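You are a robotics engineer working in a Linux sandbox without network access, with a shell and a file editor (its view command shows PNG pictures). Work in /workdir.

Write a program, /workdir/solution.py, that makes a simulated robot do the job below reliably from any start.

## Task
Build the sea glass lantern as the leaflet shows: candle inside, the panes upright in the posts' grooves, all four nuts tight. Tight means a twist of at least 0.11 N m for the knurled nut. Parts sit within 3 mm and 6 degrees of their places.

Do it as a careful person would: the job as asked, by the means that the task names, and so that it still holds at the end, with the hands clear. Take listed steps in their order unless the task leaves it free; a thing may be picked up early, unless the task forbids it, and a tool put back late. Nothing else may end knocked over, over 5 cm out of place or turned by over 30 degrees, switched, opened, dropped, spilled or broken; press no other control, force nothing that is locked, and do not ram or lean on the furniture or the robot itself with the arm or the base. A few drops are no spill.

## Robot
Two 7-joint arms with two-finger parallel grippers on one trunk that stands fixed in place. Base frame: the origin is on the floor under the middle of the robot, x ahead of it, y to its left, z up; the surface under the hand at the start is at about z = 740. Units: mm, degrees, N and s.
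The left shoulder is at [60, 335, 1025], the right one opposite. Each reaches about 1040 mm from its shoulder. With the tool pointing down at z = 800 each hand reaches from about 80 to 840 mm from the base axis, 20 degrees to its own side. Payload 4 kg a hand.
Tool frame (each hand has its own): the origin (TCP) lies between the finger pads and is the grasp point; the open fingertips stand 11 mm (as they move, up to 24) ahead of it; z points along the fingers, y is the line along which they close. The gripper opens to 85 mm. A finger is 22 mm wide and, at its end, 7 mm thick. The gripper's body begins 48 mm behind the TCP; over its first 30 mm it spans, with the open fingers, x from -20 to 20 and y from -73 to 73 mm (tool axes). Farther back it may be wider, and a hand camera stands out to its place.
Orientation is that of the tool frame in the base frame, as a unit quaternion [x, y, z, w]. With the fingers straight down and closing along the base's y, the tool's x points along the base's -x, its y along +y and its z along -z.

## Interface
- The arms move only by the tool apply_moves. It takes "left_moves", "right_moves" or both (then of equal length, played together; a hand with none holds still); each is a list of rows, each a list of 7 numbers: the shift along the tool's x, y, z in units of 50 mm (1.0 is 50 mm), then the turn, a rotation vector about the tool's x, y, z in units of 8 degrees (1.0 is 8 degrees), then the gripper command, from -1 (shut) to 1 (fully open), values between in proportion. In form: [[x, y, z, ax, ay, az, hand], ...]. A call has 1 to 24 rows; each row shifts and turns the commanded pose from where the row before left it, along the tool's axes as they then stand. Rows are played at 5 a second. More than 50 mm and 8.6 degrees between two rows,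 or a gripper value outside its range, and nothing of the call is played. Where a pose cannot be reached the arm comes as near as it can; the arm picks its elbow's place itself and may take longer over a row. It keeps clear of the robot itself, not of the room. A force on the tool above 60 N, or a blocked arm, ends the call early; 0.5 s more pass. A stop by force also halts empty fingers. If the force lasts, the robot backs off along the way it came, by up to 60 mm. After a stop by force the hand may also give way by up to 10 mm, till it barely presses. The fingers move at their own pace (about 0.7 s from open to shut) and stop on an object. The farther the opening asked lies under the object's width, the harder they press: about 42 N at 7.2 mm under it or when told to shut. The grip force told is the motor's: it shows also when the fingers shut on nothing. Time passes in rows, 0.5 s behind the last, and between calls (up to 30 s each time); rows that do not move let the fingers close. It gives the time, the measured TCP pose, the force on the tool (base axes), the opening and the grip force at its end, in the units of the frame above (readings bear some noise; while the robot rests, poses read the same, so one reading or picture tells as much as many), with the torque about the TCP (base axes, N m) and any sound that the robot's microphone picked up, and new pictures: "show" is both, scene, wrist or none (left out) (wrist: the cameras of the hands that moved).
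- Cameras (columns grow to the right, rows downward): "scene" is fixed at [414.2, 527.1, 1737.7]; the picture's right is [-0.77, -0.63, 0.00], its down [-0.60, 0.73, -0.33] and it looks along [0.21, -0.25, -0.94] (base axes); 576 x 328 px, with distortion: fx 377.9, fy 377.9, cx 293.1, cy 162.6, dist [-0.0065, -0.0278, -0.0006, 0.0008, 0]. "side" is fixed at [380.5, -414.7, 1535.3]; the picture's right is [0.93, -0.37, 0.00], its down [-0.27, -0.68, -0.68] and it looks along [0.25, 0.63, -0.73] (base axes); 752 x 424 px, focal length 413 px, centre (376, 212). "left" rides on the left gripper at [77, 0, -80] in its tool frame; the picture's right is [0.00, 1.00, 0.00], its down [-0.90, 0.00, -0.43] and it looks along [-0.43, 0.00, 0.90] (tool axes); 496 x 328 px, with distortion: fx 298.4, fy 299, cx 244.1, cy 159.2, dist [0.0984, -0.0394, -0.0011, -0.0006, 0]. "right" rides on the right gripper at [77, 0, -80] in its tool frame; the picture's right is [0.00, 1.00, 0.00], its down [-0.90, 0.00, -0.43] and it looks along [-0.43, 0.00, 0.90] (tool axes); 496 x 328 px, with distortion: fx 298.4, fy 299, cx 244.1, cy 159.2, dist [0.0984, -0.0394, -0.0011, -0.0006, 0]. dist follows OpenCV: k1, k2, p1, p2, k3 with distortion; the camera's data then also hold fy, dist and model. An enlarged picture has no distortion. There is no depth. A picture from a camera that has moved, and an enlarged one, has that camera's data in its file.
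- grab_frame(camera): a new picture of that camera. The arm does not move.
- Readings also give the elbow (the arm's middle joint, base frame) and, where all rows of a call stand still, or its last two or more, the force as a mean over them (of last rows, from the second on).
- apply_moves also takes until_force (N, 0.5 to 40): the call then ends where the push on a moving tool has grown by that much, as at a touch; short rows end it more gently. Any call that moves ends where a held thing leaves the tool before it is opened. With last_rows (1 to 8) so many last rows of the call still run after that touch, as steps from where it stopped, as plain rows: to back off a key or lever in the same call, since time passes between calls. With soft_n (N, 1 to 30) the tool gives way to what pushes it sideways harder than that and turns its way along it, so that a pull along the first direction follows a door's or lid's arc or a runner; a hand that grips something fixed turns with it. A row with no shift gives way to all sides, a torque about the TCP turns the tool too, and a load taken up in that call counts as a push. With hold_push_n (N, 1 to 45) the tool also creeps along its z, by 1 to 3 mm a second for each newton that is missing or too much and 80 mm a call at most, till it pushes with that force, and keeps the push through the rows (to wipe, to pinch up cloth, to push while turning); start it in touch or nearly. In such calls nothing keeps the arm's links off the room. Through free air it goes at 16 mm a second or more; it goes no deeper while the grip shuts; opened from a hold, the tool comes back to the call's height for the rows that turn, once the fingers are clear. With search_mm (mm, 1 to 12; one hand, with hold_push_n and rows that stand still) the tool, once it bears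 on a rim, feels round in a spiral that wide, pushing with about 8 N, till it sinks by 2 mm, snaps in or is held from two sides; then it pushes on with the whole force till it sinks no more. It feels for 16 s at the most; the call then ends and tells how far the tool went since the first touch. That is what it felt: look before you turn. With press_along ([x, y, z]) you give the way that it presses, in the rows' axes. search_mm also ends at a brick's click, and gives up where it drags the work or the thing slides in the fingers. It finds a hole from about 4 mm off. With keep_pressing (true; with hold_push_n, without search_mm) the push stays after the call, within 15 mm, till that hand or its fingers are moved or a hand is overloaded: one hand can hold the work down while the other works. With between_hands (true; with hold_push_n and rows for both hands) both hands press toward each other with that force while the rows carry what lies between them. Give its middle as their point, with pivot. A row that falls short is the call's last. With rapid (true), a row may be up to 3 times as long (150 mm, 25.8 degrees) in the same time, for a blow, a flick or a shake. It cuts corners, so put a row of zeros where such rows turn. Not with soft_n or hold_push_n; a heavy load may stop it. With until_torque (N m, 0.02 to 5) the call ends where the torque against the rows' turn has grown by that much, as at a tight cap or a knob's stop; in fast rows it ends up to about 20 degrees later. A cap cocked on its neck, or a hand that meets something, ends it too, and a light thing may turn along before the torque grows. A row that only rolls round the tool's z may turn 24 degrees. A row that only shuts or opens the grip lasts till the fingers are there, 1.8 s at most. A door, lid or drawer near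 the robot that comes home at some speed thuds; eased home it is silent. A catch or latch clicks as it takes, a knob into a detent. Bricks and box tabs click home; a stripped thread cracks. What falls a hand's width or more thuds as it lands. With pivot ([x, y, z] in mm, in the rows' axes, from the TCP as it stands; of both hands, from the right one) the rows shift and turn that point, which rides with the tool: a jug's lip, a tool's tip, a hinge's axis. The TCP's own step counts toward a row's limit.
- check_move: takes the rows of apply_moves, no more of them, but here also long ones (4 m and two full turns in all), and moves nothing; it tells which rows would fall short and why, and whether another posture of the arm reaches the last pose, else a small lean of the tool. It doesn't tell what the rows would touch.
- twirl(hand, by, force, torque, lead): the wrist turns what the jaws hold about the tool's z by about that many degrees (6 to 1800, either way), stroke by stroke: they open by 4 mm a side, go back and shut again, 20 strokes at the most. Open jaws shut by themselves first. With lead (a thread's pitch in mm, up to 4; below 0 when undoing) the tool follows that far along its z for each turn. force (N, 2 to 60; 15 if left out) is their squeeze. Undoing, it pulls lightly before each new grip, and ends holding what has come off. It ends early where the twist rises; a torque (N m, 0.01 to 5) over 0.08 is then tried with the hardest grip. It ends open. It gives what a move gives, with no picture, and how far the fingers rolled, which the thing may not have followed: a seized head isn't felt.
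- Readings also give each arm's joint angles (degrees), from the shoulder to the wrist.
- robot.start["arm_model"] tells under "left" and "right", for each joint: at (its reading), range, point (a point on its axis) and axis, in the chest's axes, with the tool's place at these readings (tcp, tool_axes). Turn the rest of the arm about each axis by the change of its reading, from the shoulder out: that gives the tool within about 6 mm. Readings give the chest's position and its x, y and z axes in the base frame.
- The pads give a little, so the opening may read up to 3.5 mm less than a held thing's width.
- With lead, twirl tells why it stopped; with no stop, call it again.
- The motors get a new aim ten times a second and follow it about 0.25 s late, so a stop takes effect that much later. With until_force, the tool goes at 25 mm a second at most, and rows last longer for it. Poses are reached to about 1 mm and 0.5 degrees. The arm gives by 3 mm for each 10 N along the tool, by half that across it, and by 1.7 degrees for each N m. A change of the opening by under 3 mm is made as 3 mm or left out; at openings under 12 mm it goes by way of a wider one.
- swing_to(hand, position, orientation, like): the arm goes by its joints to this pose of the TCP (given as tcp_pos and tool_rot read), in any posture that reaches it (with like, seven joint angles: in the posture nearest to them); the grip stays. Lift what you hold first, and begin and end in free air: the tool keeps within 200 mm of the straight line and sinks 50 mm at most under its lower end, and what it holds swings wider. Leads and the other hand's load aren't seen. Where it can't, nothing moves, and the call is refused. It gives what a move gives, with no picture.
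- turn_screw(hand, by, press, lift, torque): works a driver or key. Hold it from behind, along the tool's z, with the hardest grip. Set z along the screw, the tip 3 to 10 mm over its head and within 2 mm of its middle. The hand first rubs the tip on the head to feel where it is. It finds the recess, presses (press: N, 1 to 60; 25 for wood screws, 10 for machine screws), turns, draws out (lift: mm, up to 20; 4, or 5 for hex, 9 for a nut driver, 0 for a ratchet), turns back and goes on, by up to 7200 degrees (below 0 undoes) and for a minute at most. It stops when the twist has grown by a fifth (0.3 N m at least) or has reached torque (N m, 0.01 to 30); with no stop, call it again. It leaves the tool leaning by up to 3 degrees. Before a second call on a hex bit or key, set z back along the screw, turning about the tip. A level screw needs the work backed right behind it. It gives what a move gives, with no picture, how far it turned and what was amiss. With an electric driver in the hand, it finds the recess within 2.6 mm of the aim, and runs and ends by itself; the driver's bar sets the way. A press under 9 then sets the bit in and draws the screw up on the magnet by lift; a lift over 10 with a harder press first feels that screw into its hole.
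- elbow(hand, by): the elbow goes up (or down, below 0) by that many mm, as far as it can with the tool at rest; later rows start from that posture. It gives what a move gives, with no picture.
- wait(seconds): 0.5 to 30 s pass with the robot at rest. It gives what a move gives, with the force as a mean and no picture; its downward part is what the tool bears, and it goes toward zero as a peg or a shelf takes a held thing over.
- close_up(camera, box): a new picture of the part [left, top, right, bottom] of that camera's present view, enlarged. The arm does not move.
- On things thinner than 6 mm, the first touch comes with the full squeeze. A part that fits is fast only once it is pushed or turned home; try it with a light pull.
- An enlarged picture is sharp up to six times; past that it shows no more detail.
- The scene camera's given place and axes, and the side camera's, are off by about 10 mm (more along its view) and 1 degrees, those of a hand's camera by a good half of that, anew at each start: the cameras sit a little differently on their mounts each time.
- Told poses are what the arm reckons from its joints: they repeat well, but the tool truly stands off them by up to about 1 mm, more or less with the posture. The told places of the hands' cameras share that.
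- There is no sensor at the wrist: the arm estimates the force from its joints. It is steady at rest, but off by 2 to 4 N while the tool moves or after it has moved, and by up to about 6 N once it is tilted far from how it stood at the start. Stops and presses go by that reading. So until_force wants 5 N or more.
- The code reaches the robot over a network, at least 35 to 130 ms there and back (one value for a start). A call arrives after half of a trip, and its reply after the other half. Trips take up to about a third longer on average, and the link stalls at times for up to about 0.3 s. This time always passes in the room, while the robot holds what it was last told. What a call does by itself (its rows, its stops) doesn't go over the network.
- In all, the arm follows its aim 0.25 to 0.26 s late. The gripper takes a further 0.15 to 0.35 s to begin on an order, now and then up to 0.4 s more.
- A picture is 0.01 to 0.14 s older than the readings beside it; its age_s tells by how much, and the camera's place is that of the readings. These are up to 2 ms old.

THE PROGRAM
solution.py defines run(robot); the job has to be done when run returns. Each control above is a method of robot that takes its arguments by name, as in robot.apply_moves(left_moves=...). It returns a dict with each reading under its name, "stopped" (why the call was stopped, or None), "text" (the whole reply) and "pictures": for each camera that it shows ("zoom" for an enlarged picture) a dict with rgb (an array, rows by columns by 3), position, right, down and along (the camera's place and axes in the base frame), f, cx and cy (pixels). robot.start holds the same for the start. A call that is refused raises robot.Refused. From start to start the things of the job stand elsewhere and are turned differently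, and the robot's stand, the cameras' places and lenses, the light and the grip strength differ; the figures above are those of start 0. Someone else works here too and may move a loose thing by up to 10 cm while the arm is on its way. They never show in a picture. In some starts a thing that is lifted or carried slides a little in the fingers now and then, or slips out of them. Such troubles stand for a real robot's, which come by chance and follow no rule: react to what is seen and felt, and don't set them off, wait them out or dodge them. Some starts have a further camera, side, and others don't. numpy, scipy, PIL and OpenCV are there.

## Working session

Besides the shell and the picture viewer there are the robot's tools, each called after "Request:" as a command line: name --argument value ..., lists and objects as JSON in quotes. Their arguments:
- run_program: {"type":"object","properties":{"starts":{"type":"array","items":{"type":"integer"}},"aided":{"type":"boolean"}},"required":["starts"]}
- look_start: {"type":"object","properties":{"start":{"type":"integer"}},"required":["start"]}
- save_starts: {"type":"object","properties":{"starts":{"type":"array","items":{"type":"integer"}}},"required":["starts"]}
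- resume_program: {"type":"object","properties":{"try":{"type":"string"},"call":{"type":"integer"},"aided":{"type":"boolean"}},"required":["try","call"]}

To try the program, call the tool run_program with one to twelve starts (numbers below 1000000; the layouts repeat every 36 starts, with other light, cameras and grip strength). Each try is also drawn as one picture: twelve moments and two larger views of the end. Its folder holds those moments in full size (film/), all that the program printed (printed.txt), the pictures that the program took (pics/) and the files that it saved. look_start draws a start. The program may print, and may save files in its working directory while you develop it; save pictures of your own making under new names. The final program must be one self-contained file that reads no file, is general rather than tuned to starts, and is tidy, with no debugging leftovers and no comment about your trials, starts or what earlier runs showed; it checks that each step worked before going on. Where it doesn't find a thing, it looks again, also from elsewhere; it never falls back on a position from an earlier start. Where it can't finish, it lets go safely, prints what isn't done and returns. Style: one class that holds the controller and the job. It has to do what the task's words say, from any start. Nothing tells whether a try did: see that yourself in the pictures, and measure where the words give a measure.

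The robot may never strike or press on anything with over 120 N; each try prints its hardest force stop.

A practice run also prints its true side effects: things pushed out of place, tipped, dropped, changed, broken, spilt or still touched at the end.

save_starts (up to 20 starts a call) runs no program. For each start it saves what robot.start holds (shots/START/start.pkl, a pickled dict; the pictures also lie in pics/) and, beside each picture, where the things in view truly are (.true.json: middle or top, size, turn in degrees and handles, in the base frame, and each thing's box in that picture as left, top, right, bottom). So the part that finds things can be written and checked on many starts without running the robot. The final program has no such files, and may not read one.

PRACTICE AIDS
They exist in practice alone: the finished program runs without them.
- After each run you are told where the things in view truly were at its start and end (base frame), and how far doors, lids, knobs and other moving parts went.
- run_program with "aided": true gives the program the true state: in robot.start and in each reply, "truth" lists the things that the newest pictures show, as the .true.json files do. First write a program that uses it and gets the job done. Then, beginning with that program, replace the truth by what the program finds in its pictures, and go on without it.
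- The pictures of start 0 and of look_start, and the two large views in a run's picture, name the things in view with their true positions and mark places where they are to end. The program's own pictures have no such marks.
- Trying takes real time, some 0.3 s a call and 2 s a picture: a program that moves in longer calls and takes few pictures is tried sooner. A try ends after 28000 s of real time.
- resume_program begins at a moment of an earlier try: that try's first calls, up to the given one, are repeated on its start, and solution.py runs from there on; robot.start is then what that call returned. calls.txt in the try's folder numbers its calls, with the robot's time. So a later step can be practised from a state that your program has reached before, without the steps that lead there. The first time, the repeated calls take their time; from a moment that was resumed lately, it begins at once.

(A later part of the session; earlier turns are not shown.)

```bash
cd /workdir; sed -n 1,480p dev/p3_job.py
```

```text
from p2_parts import *


# ---------------------------------------------------------------- finding things in pictures

def glass_only(view):
    """A view with all but the blue and green things hidden."""
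    cool = (np.minimum(view.lab[..., 1], view.lab[..., 2]) < -22).astype(np.uint8)
    return Record(**{**vars(view), "grains": {}, "clear": view.clear * cv2.dilate(cool, np.ones((7, 7), np.uint8))})


def glass_colour(views, pose):
    """Whether the pane at a pose is blue or green; None if it is neither."""
    points = apply(pose, [(x, 0, 92) for x in range(-40, 41, 4)])
    pixels = [project(view, points)[0] for view in views]
    seen = np.vstack([sample(view.lab, where)[in_sight(view, where)] for view, where in zip(views, pixels)])
    _, red, yellow = np.median(seen, axis=0) if len(seen) else np.zeros(3)
    return None if min(red, yellow) > -15 else "blue" if yellow < red else "green"


def best_fit(views, shape, hits, freedom, reaches=(2.0, 1.2, 0.7, 0.5, 0.35), axes=None):
    """The best (score, pose) among the fits from some rough matches."""
    return max((fit(views, shape, pose, freedom, reaches, axes) for _, pose in hits),
               key=lambda hit: hit[0], default=(0.0, None))


def distinct(hits, count):
    """The best matches that stand apart."""
    kept = []
    for hit in sorted(hits, key=lambda hit: -hit[0]):
        if len(kept) < count and hit[0] > 0.1 and all(apart(hit[1], other[1]) > 15 for other in kept):
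            kept.append(hit)
    return kept


def middle_of(kind, pose):
    return apply(pose, kind.solids[0][:3])


def size_of(kind):
    return 2 * norm(kind.solids[0][3:6])


# ---------------------------------------------------------------- the controller and the job

class LanternBuilder:
    """Moves the robot, keeps track of the kit and builds the lantern. A step that fails raises RuntimeError."""

    def __init__(self, robot):
        self.robot = robot
        self.opening = WIDE_OPEN
        self.tool, self.width = self.pose_in(robot.start, "left"), WIDE_OPEN
        self.mount = self.board = self.held = None
        self.base = Record(kind=BASE, pose=None)
        self.loose, self.built, self.holders = [], [], []

    # ------------------------------------------------------------ moving

    @staticmethod
    def pose_in(reply, hand):
        pose = shift(*reply[hand + "_tcp_pos"])
        pose[:3, :3] = Rotation.from_quat(reply[hand + "_tool_rot"]).as_matrix()
        return pose

    def call(self, control, **arguments):
        reply = getattr(self.robot, control)(**arguments)
        self.tool, self.width = self.pose_in(reply, "left"), reply["left_grip_width"]
        if self.held and self.width < self.held.kind.width / 2:
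            name, self.held = self.held.kind.name, None
            raise RuntimeError(f"the {name} has left the fingers")
        return reply

    def rows(self, here, poses, step):
        rows = []
        for pose in poses:
            start, way, spin = here, (pose - here)[:3, 3], turn_of(inv(here) @ pose)
            count = int(max(norm(way) / step, norm(spin) / 8)) + 1
            for share in np.arange(1, count + 1) / count:
                there = shift(*share * way) @ start @ turn(*share * spin)
                change, here = inv(here) @ there, there
                rows.append(np.r_[change[:3, 3] / 50, turn_of(change) / 8, 2 * self.opening / WIDE_OPEN - 1].tolist())
        return rows

    def follow(self, poses, step, **options):
        """Takes the tool through poses; tells whether it got to the end without being stopped."""
        rows = self.rows(self.tool, poses, step)
        return not any(self.call("apply_moves", left_moves=rows[first:first + 24], **options)["stopped"]
                       for first in range(0, len(rows), 24))

    def glide(self, *poses, step=40.0):
        """Takes the tool through poses in free air."""
        if not self.follow(poses + poses[-1:], step):
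            self.call("wait", seconds=1.0)
            raise RuntimeError("the arm was stopped on its way")
        if norm((self.tool - poses[-1])[:3, 3]) > 8 or norm(turn_of(inv(self.tool) @ poses[-1])) > 3:
            raise RuntimeError("the arm fell short of its aim")

    def settle(self, goal):
        """Brings the tool exactly to a pose nearby."""
        for _ in range(3):
            if norm((self.tool - goal)[:3, 3]) < 0.25 and norm(turn_of(inv(self.tool) @ goal)) < 0.15:
                break
            self.glide(goal, step=15.0)

    def press(self, goal, step, force):
        """Moves gently toward a pose until something is touched; gives how far above the pose the tool ends."""
        self.follow([goal], step, until_force=force)
        return self.tool[2, 3] - goal[2, 3]

    def set_fingers(self, opening):
        self.opening = float(opening)
        self.follow([self.tool], 1.0)

    def aloft(self, tool):
        """A pose raised until the hand and its load clear everything on the table."""
        points = hand_points(WIDE_OPEN, 20)
        if self.held:
            points = np.vstack([points, apply(self.held.hold, corners_of(self.held.kind.solids[0]))])
        cruise = CRUISE if any(part.kind is ROOF for part in self.built) else CRUISE - 35
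        return shift(z=max(cruise - apply(tool, points)[:, 2].min(), 0)) @ tool

    def travel(self, goal):
        """Goes up, across and down to a pose."""
        start, end, path = self.aloft(self.tool), self.aloft(goal), []
        for a, b in ((self.tool, start), (start, end), (end, goal)):
            turning = 4 * norm(turn_of(inv(a) @ blend(a, b, 0.25)))
            count = int(np.ceil(max(norm((b - a)[:3, 3]) / 36, turning / 7.2) - 0.01))
            leg = [blend(a, b, (i + 1) / count) for i in range(count)]
            path += [within_reach(self.aloft(pose) if a is start else pose) for pose in leg]
        if path:
            self.glide(*path)

    def get_ready(self):
        """Parks the right hand aside and puts the left arm in a posture with room to roll either way."""
        right = self.pose_in(self.robot.start, "right")
        self.call("apply_moves", right_moves=self.rows(right, [placed(right, (350, -420, 1050))], 40.0))
        self.unwind()

    def unwind(self):
        self.call("swing_to", hand="left", position=[470.0, 330.0, 1020.0], like=[0, 15, 0, 100, 0, 55, 0],
                  orientation=Rotation.from_matrix(downward(0, 10)[:3, :3]).as_quat().tolist())

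    # ------------------------------------------------------------ what stands where

    def ground(self, point):
        return BOARD_TOP if distance(BOARD.solids, apply(inv(self.board), (*point[:2], TABLE))) < 0 else TABLE

    def lantern(self):
        """The base with all that is on it, as one shape."""
        edges, solids = [BASE.edges], list(BASE.solids)
        for part in self.built:
            edges.append(moved_edges(part.seat, part.kind.edges[::1 if part.kind is ROOF else 3]))
            solids += [(*apply(part.seat, solid[:3]), *np.abs(part.seat[:3, :3]).round() @ solid[3:6], solid[6])
                       for solid in part.kind.solids]
        return make_shape(edges, solids, count=1, rests=spins(3, 180 if len(self.built) > 1 else 90))

    def crowding(self, tool, part):
        """How tight it is for the hand at a pose, with all but one part in its way; infinite where it would touch."""
        points = apply(tool, hand_points(part.kind.opening, part.kind.width))
        if min(points[:, 2].min() - TABLE, distance(BOARD.solids, apply(inv(self.board), points)).min()) < 0.2:
            return np.inf
        gap = self.clearance(points, part)
        return np.inf if gap < 2.5 else max(12 - gap, 0) / 3

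    def clearance(self, points, *spared):
        """How far points keep from the board's edge, the leaflet behind it and the parts, but for some."""
        things = [(part.pose, part.kind.solids) for part in self.loose + [self.base] if all(part is not other for other in spared)]
        things += [(self.base.pose @ part.seat, part.kind.solids) for part in self.built]
        things += [(pose, [block(36, 11.5, 0, 22)]) for pose in self.holders]
        things += [(shift(z=-9.5) @ self.board, BOARD.solids),
                   (self.board @ shift(185, 0, -12) @ turn(y=12), [block(40, 370, 0, 350, (40, 0))])]
        middle = points.mean(0)
        span = norm(points - middle, axis=1).max() + 100
        return min(distance(solids, apply(inv(pose), points)).min() for pose, solids in things
                   if distance(solids, apply(inv(pose), middle)) < span or solids is BOARD.solids)

    def plan(self, part, goals, entry):
        """The easiest way to take a part and to lower it, from `entry` above, to one of some poses; or None."""
        kind, best, least = part.kind, None, np.inf
        picks = [(bother + abs(lean) / 2 + strain(part.pose @ turn(x=lean) @ hold), turn(x=lean), hold)
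                 for (bother, hold), lean in product(kind.grips, kind.leans)]
        for taking, lean, hold in sorted(picks, key=lambda pick: pick[0]):
            if taking < least:
                taking += self.crowding(part.pose @ lean @ hold, part)
            for goal in goals if taking < least else []:
                cost = taking + max(strain(goal @ hold), strain(shift(z=entry + 8) @ goal @ hold))
                if cost < least:
                    cost += self.crowding(goal @ hold, part)
                if cost < least:
                    best, least = Record(cost=cost, grip=hold, lean=lean, goal=goal), cost - 0.1
        return best

    # ------------------------------------------------------------ looking

    def hiding(self, load):
        """The corners of what covers part of the hand camera's picture."""
        corners = [corners_of(np.add(solid, (0, 0, 0, 1, 0.5, 1, 0))) for solid in finger_blocks(self.width)[:8]]
        if load and self.held:
            corners += [apply(self.held.hold, corners_of(np.add(solid, (0, 0, 0, 2, 2, 2, 0))))
                        for solid in self.held.kind.solids]
        return [apply(self.tool, points) for points in corners]

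    def picture(self, pixel=FRAME / 2, height=FRAME[1]):
        half = FRAME / 2 * np.clip(height / FRAME[1], 1 / 6, 1)
        middle = np.clip(pixel, half, FRAME - half)
        box = np.round(np.r_[middle - half, middle + half]).astype(int).tolist()
        return self.robot.close_up(camera="left", box=box)["pictures"]["zoom"]

    def look(self, point=None, size=None, load=True):
        """The hand camera's whole view, or its enlarged view of so many mm round a point."""
        camera = self.tool @ self.mount
        if point is None:
            return make_view(self.picture(), camera, self.hiding(load))
        pixel, depth = project(Record(camera=camera, **vars(self.lens)), point)
        return make_view(self.picture(pixel, self.lens.f * size / max(depth, 1)), camera, self.hiding(load))

    def calibrate(self):
        """Finds how the camera truly sits on the hand, from how the open fingers show in it."""
        told = self.robot.start["pictures"]["left"]
        camera = shift(*told["position"])
        camera[:3, :3] = Rotation.from_matrix(np.c_[told["right"], told["down"], told["along"]]).as_matrix()
        rough = inv(self.pose_in(self.robot.start, "left")) @ camera
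        self.lens = Record(f=told["f"], centre=np.array([told["cx"], told["cy"]]))
        for aside in (0, -120, 120):
            self.glide(placed(downward(0, 25), (470, 330 + aside, 1020)))
            view = make_view(self.picture(), rough)
            hits = match(view, FINGERS, [shift(*rough[:3, 2] * depth) for depth in range(-24, 25, 2)], 30, normal=rough[:3, 2])
            _, pose = best_fit([view], FINGERS, hits[:3], (9, 9, 9, 0.3, 0.3, 0.3))
            pixels, depths = project(view, apply(pose, [(4, -46, -9), (4, 46, -9)]))
            views = [make_view(self.picture(pixel, 42 * view.f / depth), rough) for pixel, depth in zip(pixels, depths)]
            score, pose = fit(views, FINGERS, pose, (9, 9, 9, 3, 3, 3), (1.0, 0.6, 0.4, 0.3, 0.2, 0.2, 0.15))
            if score > 0.6 and norm(turn_of(pose)) < 3:
                self.mount = inv(pose) @ rough
                return
        raise RuntimeError("the hand camera doesn't show the fingers")

    def spot(self, views, kind):
        """The likeliest places of a kind of part in views from straight above, as (score, pose)."""
        found = []
        for view in views:
            under = shift(*on_plane(view, view.centre, np.array([0, 0, BOARD_TOP])))
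            hits = match(glass_only(view) if kind is PANE else view, kind, [under @ rest for rest in kind.rests], count=kind.count + 2)
            for _, pose in distinct(hits, kind.count + 3):
                if self.ground(pose[:3, 3]) == TABLE:
                    pose = placed(pose, on_plane(view, project(view, pose[:3, 3])[0], pose[:3, 3] - (0, 0, BOARD_TOP - TABLE)))
                hits = match(view, kind, [pose @ turn(z=angle) for angle in (-3, 0, 3)], 12)
                score, pose = best_fit([view], kind, hits[:1], (5, 5, 0, 0, 0, 5), (3, 2, 1))
                if score:
                    found.append((score * in_sight(view, seen_edges(view, kind, pose)[1]).mean() ** 0.5, pose))
        return distinct(found, 3 * kind.count + 2)

    def survey(self):
        """Looks the whole table over and notes where the board, the lantern and the loose parts are."""
        self.set_fingers(WIDE_OPEN)
        views = []
        for x, y in ((470, 500), (690, 500), (690, 220), (660, -70), (450, -70), (470, 220)):
            tool = downward(0, 25.5)
            self.travel(placed(tool, (x, y, TABLE + 400) - (tool @ self.mount)[:3, 3]))
            views.append(self.look())
        if self.board is None:
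            hits = [match(view, BOARD, [shift(*view.camera[:2, 3], BOARD_TOP) @ turn(z=angle) for angle in range(-6, 7)])[0]
                    for view in views]
            score, board = best_fit(views, BOARD, hits, (9, 9, 0, 0, 0, 3), (6, 3, 2, 1))
            if score < 0.4:
                raise RuntimeError("the board isn't to be seen")
            self.board = board
        hits = self.spot(views, self.lantern())
        if not hits or hits[0][0] < 0.3:
            raise RuntimeError("the base isn't to be seen")
        self.note_base(hits[0][1])
        self.loose = []
        for kind in (ROOF, PANE, POST, CANDLE, NUT):
            missing = kind.count - sum(part.kind is kind for part in self.built)
            for score, pose in self.spot(views, kind) if missing else []:
                part = Record(kind=kind, pose=pose, colour=glass_colour(views, pose) if kind is PANE else None)
                if missing and score > 0.3 and (kind is not PANE or part.colour) and self.stands_free(part):
                    if score > (0.7 if kind is NUT else 0.5) or self.examine(part):
                        self.loose.append(part)
                        missing -= 1
        self.holders = self.holders or [part.pose for part in self.loose if part.kind is PANE]

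    def stands_free(self, part):
        middle = middle_of(part.kind, part.pose)
        return all(distance(other.kind.solids, apply(inv(other.pose), (*middle[:2], other.pose[2, 3] + 5))) > 8
                   for other in self.loose + [self.base])

    def note_base(self, pose):
        """Notes the base's pose, by the quarter turn that keeps its label on the side where it was."""
        if self.base.pose is not None:
            pose = pose @ turn(z=90 * round(turn_of(inv(pose) @ self.base.pose)[2] / 90))
        self.base.pose = pose

    def viewpoints(self, part, span, slant):
        """Poses from which the camera sees a part from about so far off and so slanted: the best from each of three sides."""
        point, found = middle_of(part.kind, part.pose), []
        for yaw in heading(point - SHOULDER) + np.array([0, 70, -70]):
            options = []
            for pitch in (0, 12, 25, 38, 50):
                camera = downward(yaw, pitch) @ self.mount
                tool = within_reach(self.aloft(placed(downward(yaw, pitch), point - apply(camera, (0, 0, span)))))
                camera = tool @ self.mount
                sight = point - camera[:3, 3]
                hidden = self.clearance(point - np.linspace(0.08, 0.8, 40)[:, None] * sight, part) < 10
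                off_middle, off_plumb = np.degrees(np.arccos(np.clip([unit(sight) @ camera[:3, 2], -unit(sight)[2]], -1, 1)))
                options.append((strain(tool) + 9 * hidden + (off_middle / 10) ** 2 + abs(off_plumb - slant) / 5, tool))
            found.append(min(options, key=lambda option: option[0]))
        return [tool for cost, tool in sorted(found, key=lambda option: option[0]) if cost < np.inf]

    def examine(self, part):
        """Goes to look at a loose part closely, from a second side if need be; tells whether it is there."""
        for tool in self.viewpoints(part, 300 if part.kind is ROOF else 250, 25 if part.kind is NUT else 12)[:2]:
            self.travel(tool)
            if self.sight(part, afresh=True):
                return True
        return False

    def guesses(self, part):
        """The ways in which a part may rest where it was last seen."""
        kind, middle = part.kind, middle_of(part.kind, part.pose)
        if kind is not NUT:
            return [placed(rest, part.pose[:3, 3]) for rest in kind.rests]
        ways = [tilt @ spin for tilt in (np.eye(4), turn(x=180)) for spin in spins(6, 30)]
        ways += [side @ turn(y=tilt) @ spin for side in spins(20) for tilt in (35, 90, 145) for spin in spins(15, 30)]
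        poses = [placed(way, middle - middle_of(kind, way)) for way in ways]
        return [shift(z=self.ground(middle) - apply(pose, kind.edges[:, :3])[:, 2].min()) @ pose for pose in poses]

    def sight(self, part, afresh=False):
        """Measures a loose part from where the hand is; tells whether it was seen."""
        kind = part.kind
        view = self.look(middle_of(kind, part.pose), size_of(kind) + (45 if afresh else 20))
        hits = match(view, kind, self.guesses(part) if afresh else [part.pose], 20, cell=0.4 if kind is NUT else 0.8)
        fits = []
        for _, pose in hits[:8 if kind is NUT else 3]:
            loose = 3 if kind is PANE or abs(pose[2, 2]) < 0.98 else 0
            fits.append(fit([view], kind, pose, (5, 5, 0.3 * (kind in (PANE, ROOF)), loose, loose * (kind is NUT), 5),
                            axes=pose if kind is PANE else None))
        score, pose = max(fits, key=lambda hit: hit[0], default=(0.0, None))
        if score > 0.45:
            part.pose = pose
        return score > 0.45

    def sight_lantern(self, seat=np.eye(4)):
        """Measures the lantern from where the hand is, most closely at the rods by a seat; tells whether it was seen."""
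        shape, view = self.lantern(), self.look()
        for angles, reach in (([0], 4), (range(-42, 43, 3), 130)):
            hits = match(view, shape, [self.base.pose @ turn(z=angle) for angle in angles], reach, cell=1.2)
            hits = [match(view, shape, [pose], 10)[0] for _, pose in hits[:4]]
            score, pose = best_fit([view], shape, hits, (5, 5, 0.1, 0, 0, 3))
            if score > 0.4:
                break
        else:
            return False
        tips = apply(pose, np.c_[RODS, np.full(4, ROD_TOP - 3)][np.argsort(norm(RODS - seat[:2, 3], axis=1))])
        views = [self.look(tip, 36) for tip in tips[in_sight(view, project(view, tips)[0])][:2]]
        if views:
            spare = len(views) - 1
            score, closer = fit(views, ROD_TIPS, pose, (1, 1, 0.5 * spare, 0, 0, 0.5 * spare), (0.9, 0.6, 0.4, 0.3))
            pose = closer if score > 0.4 else pose
        self.base.pose = pose
        return True

    def examine_lantern(self):
        for tool in self.viewpoints(self.base, 340, 0):
            self.travel(tool)
            if self.sight_lantern():
                return
        raise RuntimeError("the lantern isn't where it was")

    def read_label(self):
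        """Turns the base's frame so that its red label lies on the -y side."""
        self.examine_lantern()
        strips = np.array([[(x, -y, 15) for x in range(-24, 25, 4)] for y in np.arange(72, 80, 0.25)])
        for closer in (False, True):
            redness = []
            for spin in spins(90):
                side = self.base.pose @ spin
                if closer:
                    self.travel(within_reach(shift(*apply(side, (0, -90, 0))[:2] - (self.tool @ self.mount)[:2, 3]) @ self.tool))
                view = self.look(apply(side, (0, -76, 12)), 80)
                redness.append(np.median(sample(view.lab, project(view, apply(side, strips))[0])[..., 1], axis=1).max())
            if np.diff(np.sort(redness))[-1] > 10:
                self.base.pose = self.base.pose @ spins(90)[int(np.argmax(redness))]
                return
        raise RuntimeError("the base's label isn't to be seen")

    def gauge(self):
        """Measures how the held part sits in the fingers."""
        part, pads = self.held, self.tool @ shift(z=fingertip(self.width) - 11)
        kind, pose = part.kind, self.tool @ part.hold
        pixels = project(Record(camera=self.tool @ self.mount, **vars(self.lens)), apply(pose, corners_of(kind.solids[0])))[0]
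        low, high = np.clip([pixels.min(0) - 20, pixels.max(0) + 20], 0, FRAME)
        view = make_view(self.picture((low + high) / 2, ((high - low) / FRAME).max() * FRAME[1]),
                         self.tool @ self.mount, self.hiding(False))
        freedom = (3, 0.3, 3, 0.3, 3, 0 if kind is CANDLE else 0.5)
        score, found = fit([view], kind, pose, freedom, axes=pads)
        slid = [pads @ shift(z=out) @ turn(y=angle) @ inv(pads) @ pose for out in (-3, 0, 3, 7) for angle in range(-15, 16, 3)]
        other = best_fit([view], kind, match(view, kind, slid, 10, cell=0.5, normal=pads[:3, 2])[:3], freedom, axes=pads)
        if other[0] > score + 0.03:
            score, found = other
        if score < 0.3:
            raise RuntimeError(f"the {kind.name} doesn't show in the fingers")
        part.hold = inv(self.tool) @ found

    def lookout(self, tool, seat):
        """A pose near another, and turned alike, from which the rods by a seat show past the held part."""
        view, options = self.look(), []
        view.clear = cv2.erode(view.clear, np.ones((25, 25), np.uint8))
        tips = apply(self.base.pose, np.c_[RODS, np.full(4, ROD_TOP)])
        deck = apply(self.base.pose, skin(BASE.solids[:1], 40))
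        worth = np.where(norm(RODS - seat[:2, 3], axis=1) < 60, 3.0, 1.0)
        level = turn(z=heading(tool[:3, 0]))
        for way in product((-160, -120, -90, -60, -30, 0, 30), (-150, -110, -70, -35, 0, 35, 70, 110, 150), (0, 40, 80)):
            option = within_reach(shift(*apply(level, way)) @ self.aloft(tool))
            view.camera = option @ self.mount
            shown = np.sort(worth * in_sight(view, project(view, tips)[0]))[-2:].sum()
            shown += 2 * in_sight(view, project(view, deck)[0]).mean()
            options.append((shown - norm((option - tool)[:3, 3]) / 120 - min(strain(option), 99) / 5, option))
        return max(options, key=lambda option: option[0])[1]

    # ------------------------------------------------------------ handling parts

    def grasp(self, part, plan):
        """Closes the fingers on a part, after a last look at it from just above."""
        kind = part.kind
        self.opening = kind.opening
        aim = part.pose @ plan.lean @ plan.grip
        self.travel(within_reach(shift(z=60) @ aim))
        if not self.sight(part):
            raise RuntimeError(f"the {kind.name} isn't where it was")
        tool = part.pose @ plan.lean @ plan.grip
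        if apart(tool, aim) > 8:
            raise RuntimeError(f"the {kind.name} has been moved")
        self.glide(within_reach(shift(z=32) @ tool))
        if self.press(tool, 5.0, 8) > 4:
            raise RuntimeError(f"something is in the fingers' way at the {kind.name}")
        self.set_fingers(0)
        if abs(self.width - kind.width) > 3:
            raise RuntimeError(f"the fingers missed the {kind.name}")

    def take(self, part, plan):
        self.grasp(part, plan)
        pose = part.pose @ plan.lean
        part.hold = inv(self.tool) @ pose
        part.hold = shift(y=-apply(part.hold, plan.grip[:3, 3])[1]) @ part.hold
        self.loose = [other for other in self.loose if other is not part]
        self.held = part
        self.glide(within_reach(shift(*30 * pose[:3, 2] if part.kind is PANE else (0, 0, 30)) @ self.tool), step=8.0)

    def let_go(self):
        """Opens the fingers and draws them up off the part."""
        opening = self.held.kind.opening if self.held else min(self.width + 14, WIDE_OPEN)
        self.held = None
        self.set_fingers(opening)
        self.glide(within_reach(shift(z=35) @ self.tool), step=15.0)

    def insert(self, seat):
        """Lowers the held part to its seat on the lantern, feeling round for the way in if it lands on something."""
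        part, entry = self.held, self.held.kind.entry
        for attempt, offset in enumerate(np.vstack([np.zeros((2, 2)), circle(1.0, 6), circle(2.2, 6, phase=30)])):
            if attempt in (0, 1, 8):
                self.travel(self.lookout(shift(z=entry) @ self.base.pose @ seat @ inv(part.hold), seat))
                self.gauge()
                if not self.sight_lantern(seat):
                    raise RuntimeError("the lantern isn't where it was")
            goal = shift(*offset) @ self.base.pose @ seat @ inv(part.hold)
            if attempt in (0, 1, 8):
                self.travel(shift(z=entry + 12) @ goal)
            self.settle(shift(z=entry + 4) @ goal)
            left = self.press(shift(z=max(entry - 12, -1.5)) @ goal, 1.5, 6)
            if 2 < left < entry - 6:
                left = self.press(shift(z=6) @ goal, 5.0, 12)
                left = self.press(shift(z=-1.5) @ goal, 2.0, 10)
            if left < (5 if part.kind is ROOF else 1.5):
                return
            self.glide(shift(z=entry + 4 - left) @ self.tool, step=10.0)
        raise RuntimeError(f"the {part.kind.name} doesn't go into its place")

    def set_down(self, pose):
        """Puts the held part down on the table or the board."""
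        part = self.held
```

```bash
cd /workdir; sed -n '481,$p' dev/p3_job.py
```

```text
        self.travel(shift(z=20) @ pose @ inv(part.hold))
        self.gauge()
        self.settle(shift(z=5) @ pose @ inv(part.hold))
        self.press(shift(z=-1) @ pose @ inv(part.hold), 1.0, 6)
        self.let_go()
        part.pose = pose
        self.loose.append(part)

    def free_spots(self, part):
        """Level places within easy reach, the roomiest and nearest first."""
        found = []
        for x, y in product(range(400, 700, 40), range(-100, 620, 40)):
            rim_gap = abs(distance([block(170, 370, -999, 999)], apply(inv(self.board), (x, y, TABLE))))
            if rim_gap > part.kind.solids[0][3] + 20 and 430 < norm((x, y) - SHOULDER[:2]) < 640:
                room = min(self.clearance(np.array([(x, y, BOARD_TOP + 150.0)]), part),
                           *[norm(other.pose[:2, 3] - (x, y)) - norm(other.kind.solids[0][3:5]) for other in self.loose + [self.base] if other is not part])
                found.append((min(room, 110) - norm(part.pose[:2, 3] - (x, y)) / 20, shift(x, y, self.ground((x, y)))))
        return [pose for _, pose in sorted(found, key=lambda spot: -spot[0])]

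    def shift_over(self, part):
        """Sets a part down nearer and more upright, as a step toward a grip that will do for mounting it."""
        upright = [rest for rest in part.kind.alike]
        on_edge = [side @ shift(z=11.15) @ turn(y=90) @ shift(z=-7.5) @ spin for side in spins(30) for spin in spins(30)]
        for rests in [upright] + [on_edge] * (part.kind is NUT):
            for spot in self.free_spots(part)[:6:2]:
                plan = self.plan(part, [spot @ rest for rest in rests], 10)
                if plan:
                    self.take(part, plan)
                    self.set_down(plan.goal)
                    return
        raise RuntimeError(f"there is no way to grip the {part.kind.name}")

    # ------------------------------------------------------------ the job

    def draw_base_near(self):
        """Slides the base toward the robot by its ring, if the arm can't work all round it where it stands."""
        for _ in range(3):
            if norm(self.base.pose[:2, 3] - SHOULDER[:2]) < EASY_REACH + 15:
                return
            slide, in_the_way = self.slide_for_base()
            if norm(slide[:3, 3]) < 5:
                return
            for nut in in_the_way:
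                self.examine(nut)
                self.shift_over(nut)
            plan = self.plan(self.base, [slide @ self.base.pose], 0)
            if not plan:
                raise RuntimeError("the base is out of reach")
            self.grasp(self.base, plan)
            self.follow([slide @ self.tool], 5.0, until_force=20)
            self.base.pose = slide @ self.base.pose
            self.let_go()
            self.examine_lantern()

    def slide_for_base(self):
        """The shortest slide that brings the base within easy reach, and the nuts that lie in its way."""
        base, nuts, options = self.base, [part for part in self.loose if part.kind is NUT], []
        outline = apply(base.pose, rim(oblong(77, 77), 15, 1, 6)[:, :3])
        margin = min(self.clearance(outline, base, *nuts) - 1, 8)
        for length, way in product(range(0, 130, 8), circle(1, 36)):
            path = np.linspace(0.2, 1, 5)[:, None] * (*length * way, 0)
            excess = norm((base.pose[:3, 3] + path[-1] - SHOULDER)[:2]) - EASY_REACH
            if length == 0 or way @ (SHOULDER[:2] - base.pose[:2, 3]) > 0:
                gap = self.clearance((outline + path[:, None]).reshape(-1, 3), base, *nuts)
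                near = [nut for nut in nuts if distance(BASE.solids, apply(inv(base.pose), nut.pose[:3, 3] - path)).min() < 30]
                if gap > margin:
                    options.append((6 * max(excess, 0) + length + 50 * len(near) - min(gap, 20), shift(*path[-1]), near))
        return min(options, key=lambda option: option[0])[1:]

    def mount_part(self, kind, seats, colour=None):
        """Takes the farthest loose part of a kind to one of some seats on the lantern that is still free."""
        seats = [seat for seat in seats if all(part.kind is not kind or apart(part.seat, seat) > 1 for part in self.built)]
        choice = [part for part in self.loose if part.kind is kind and part.colour == colour]
        if not choice:
            raise RuntimeError(f"no loose {kind.name} is to be seen")
        part = max(choice, key=lambda part: norm(part.pose[:2, 3] - SHOULDER[:2]))
        for _ in range(5):
            if not self.examine(part):
                raise RuntimeError(f"the {kind.name} isn't where it was")
            plan = self.plan(part, [self.base.pose @ seat @ spin for seat in seats for spin in kind.alike], kind.entry)
            if plan:
                break
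            self.shift_over(part)
        else:
            raise RuntimeError(f"the {kind.name} doesn't come to lie so that it can be mounted")
        part.seat = inv(self.base.pose) @ plan.goal
        self.take(part, plan)
        self.insert(part.seat)
        self.let_go()
        self.built.append(part)

    def sight_nut(self, rod):
        """Measures the nut on a rod from two sides; gives its pose."""
        top, views = apply(self.base.pose, (*rod, ROD_TOP)), []
        self.opening = 50.0
        for yaw in (40, -40):
            self.travel(within_reach(placed(downward(heading(top - SHOULDER) + yaw), top + (0, 0, 82))))
            views.append(self.look(top, 50))
        guesses = [placed(spin, top - (0, 0, depth)) for depth in (12, 8, 4) for spin in spins(6, 30)]
        score, pose = best_fit(views, NUT, match(views[0], NUT, guesses, 12, cell=0.4)[:6], (3, 3, 5, 2, 2, 5), (3, 2, 1.2, 0.7, 0.5, 0.35))
        if score < 0.45:
            raise RuntimeError("the nut doesn't show on its rod")
        return pose

    def tighten(self, rod):
        """Runs the nut on a rod down to the roof and tightens it."""
        tight = False
        for _ in range(7):
            nut = self.sight_nut(rod)
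            if tight and nut[2, 3] - self.base.pose[2, 3] < 129.5:
                return
            upright = placed(turn(z=heading(nut[:3, 0])), middle_of(NUT, nut) - (0, 0, 7.5))
            tool = min((upright @ grip(NUT.width, (0, 0, 7.5), spin, 0) for spin in NUT.alike),
                       key=lambda tool: abs(wrap(heading(tool[:3, 0]) - heading(wrist_of(tool)))))
            self.opening = 32.0
            self.glide(shift(z=18) @ tool)
            self.settle(tool)
            reply = self.call("twirl", hand="left", by=1800, lead=THREAD_PITCH, torque=TWIST)
            tight = "rose to the torque" in reply["text"]
            self.glide(shift(z=25) @ self.tool)
        raise RuntimeError("the nut doesn't get tight")

    def recover(self):
        """After a failed step: puts down what is held, lifts the hand clear and looks the table over again."""
        if self.held:
            self.set_down(self.held.pose)
        elif self.opening == 0:
            self.let_go()
        self.travel(self.aloft(self.tool))
        self.survey()

    def attempt(self, step, *arguments):
        for tries_left in reversed(range(4)):
            try:
                return step(*arguments)
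            except RuntimeError as trouble:
                if not tries_left:
                    raise
                print(f"Trying again: {trouble}.")
                self.recover()

    def build(self):
        self.get_ready()
        self.calibrate()
        self.survey()
        self.attempt(self.read_label)
        self.attempt(self.draw_base_near)
        self.attempt(self.mount_part, CANDLE, [shift(z=24)])
        for _ in RODS:
            self.attempt(self.mount_part, POST, [shift(*rod, 20) for rod in RODS])
        sides = [spin @ shift(0, -52, 24) for spin in spins(90)]
        for colour, seats in (("green", sides[1::2]), ("blue", sides[0::2])) * 2:
            self.attempt(self.mount_part, PANE, seats, colour)
        self.attempt(self.mount_part, ROOF, [shift(z=120)])
        for _ in RODS:
            self.attempt(self.mount_part, NUT, [shift(*rod, 133) for rod in RODS])
            self.attempt(self.tighten, self.built[-1].seat[:2, 3])
            self.built[-1].seat[2, 3] = 128
        self.travel(placed(downward(0, 10), (470, 330, 1020)))


def run(robot):
    try:
        LanternBuilder(robot).build()
    except (RuntimeError, robot.Refused) as trouble:
        print(f"Not done: {trouble}.")
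```

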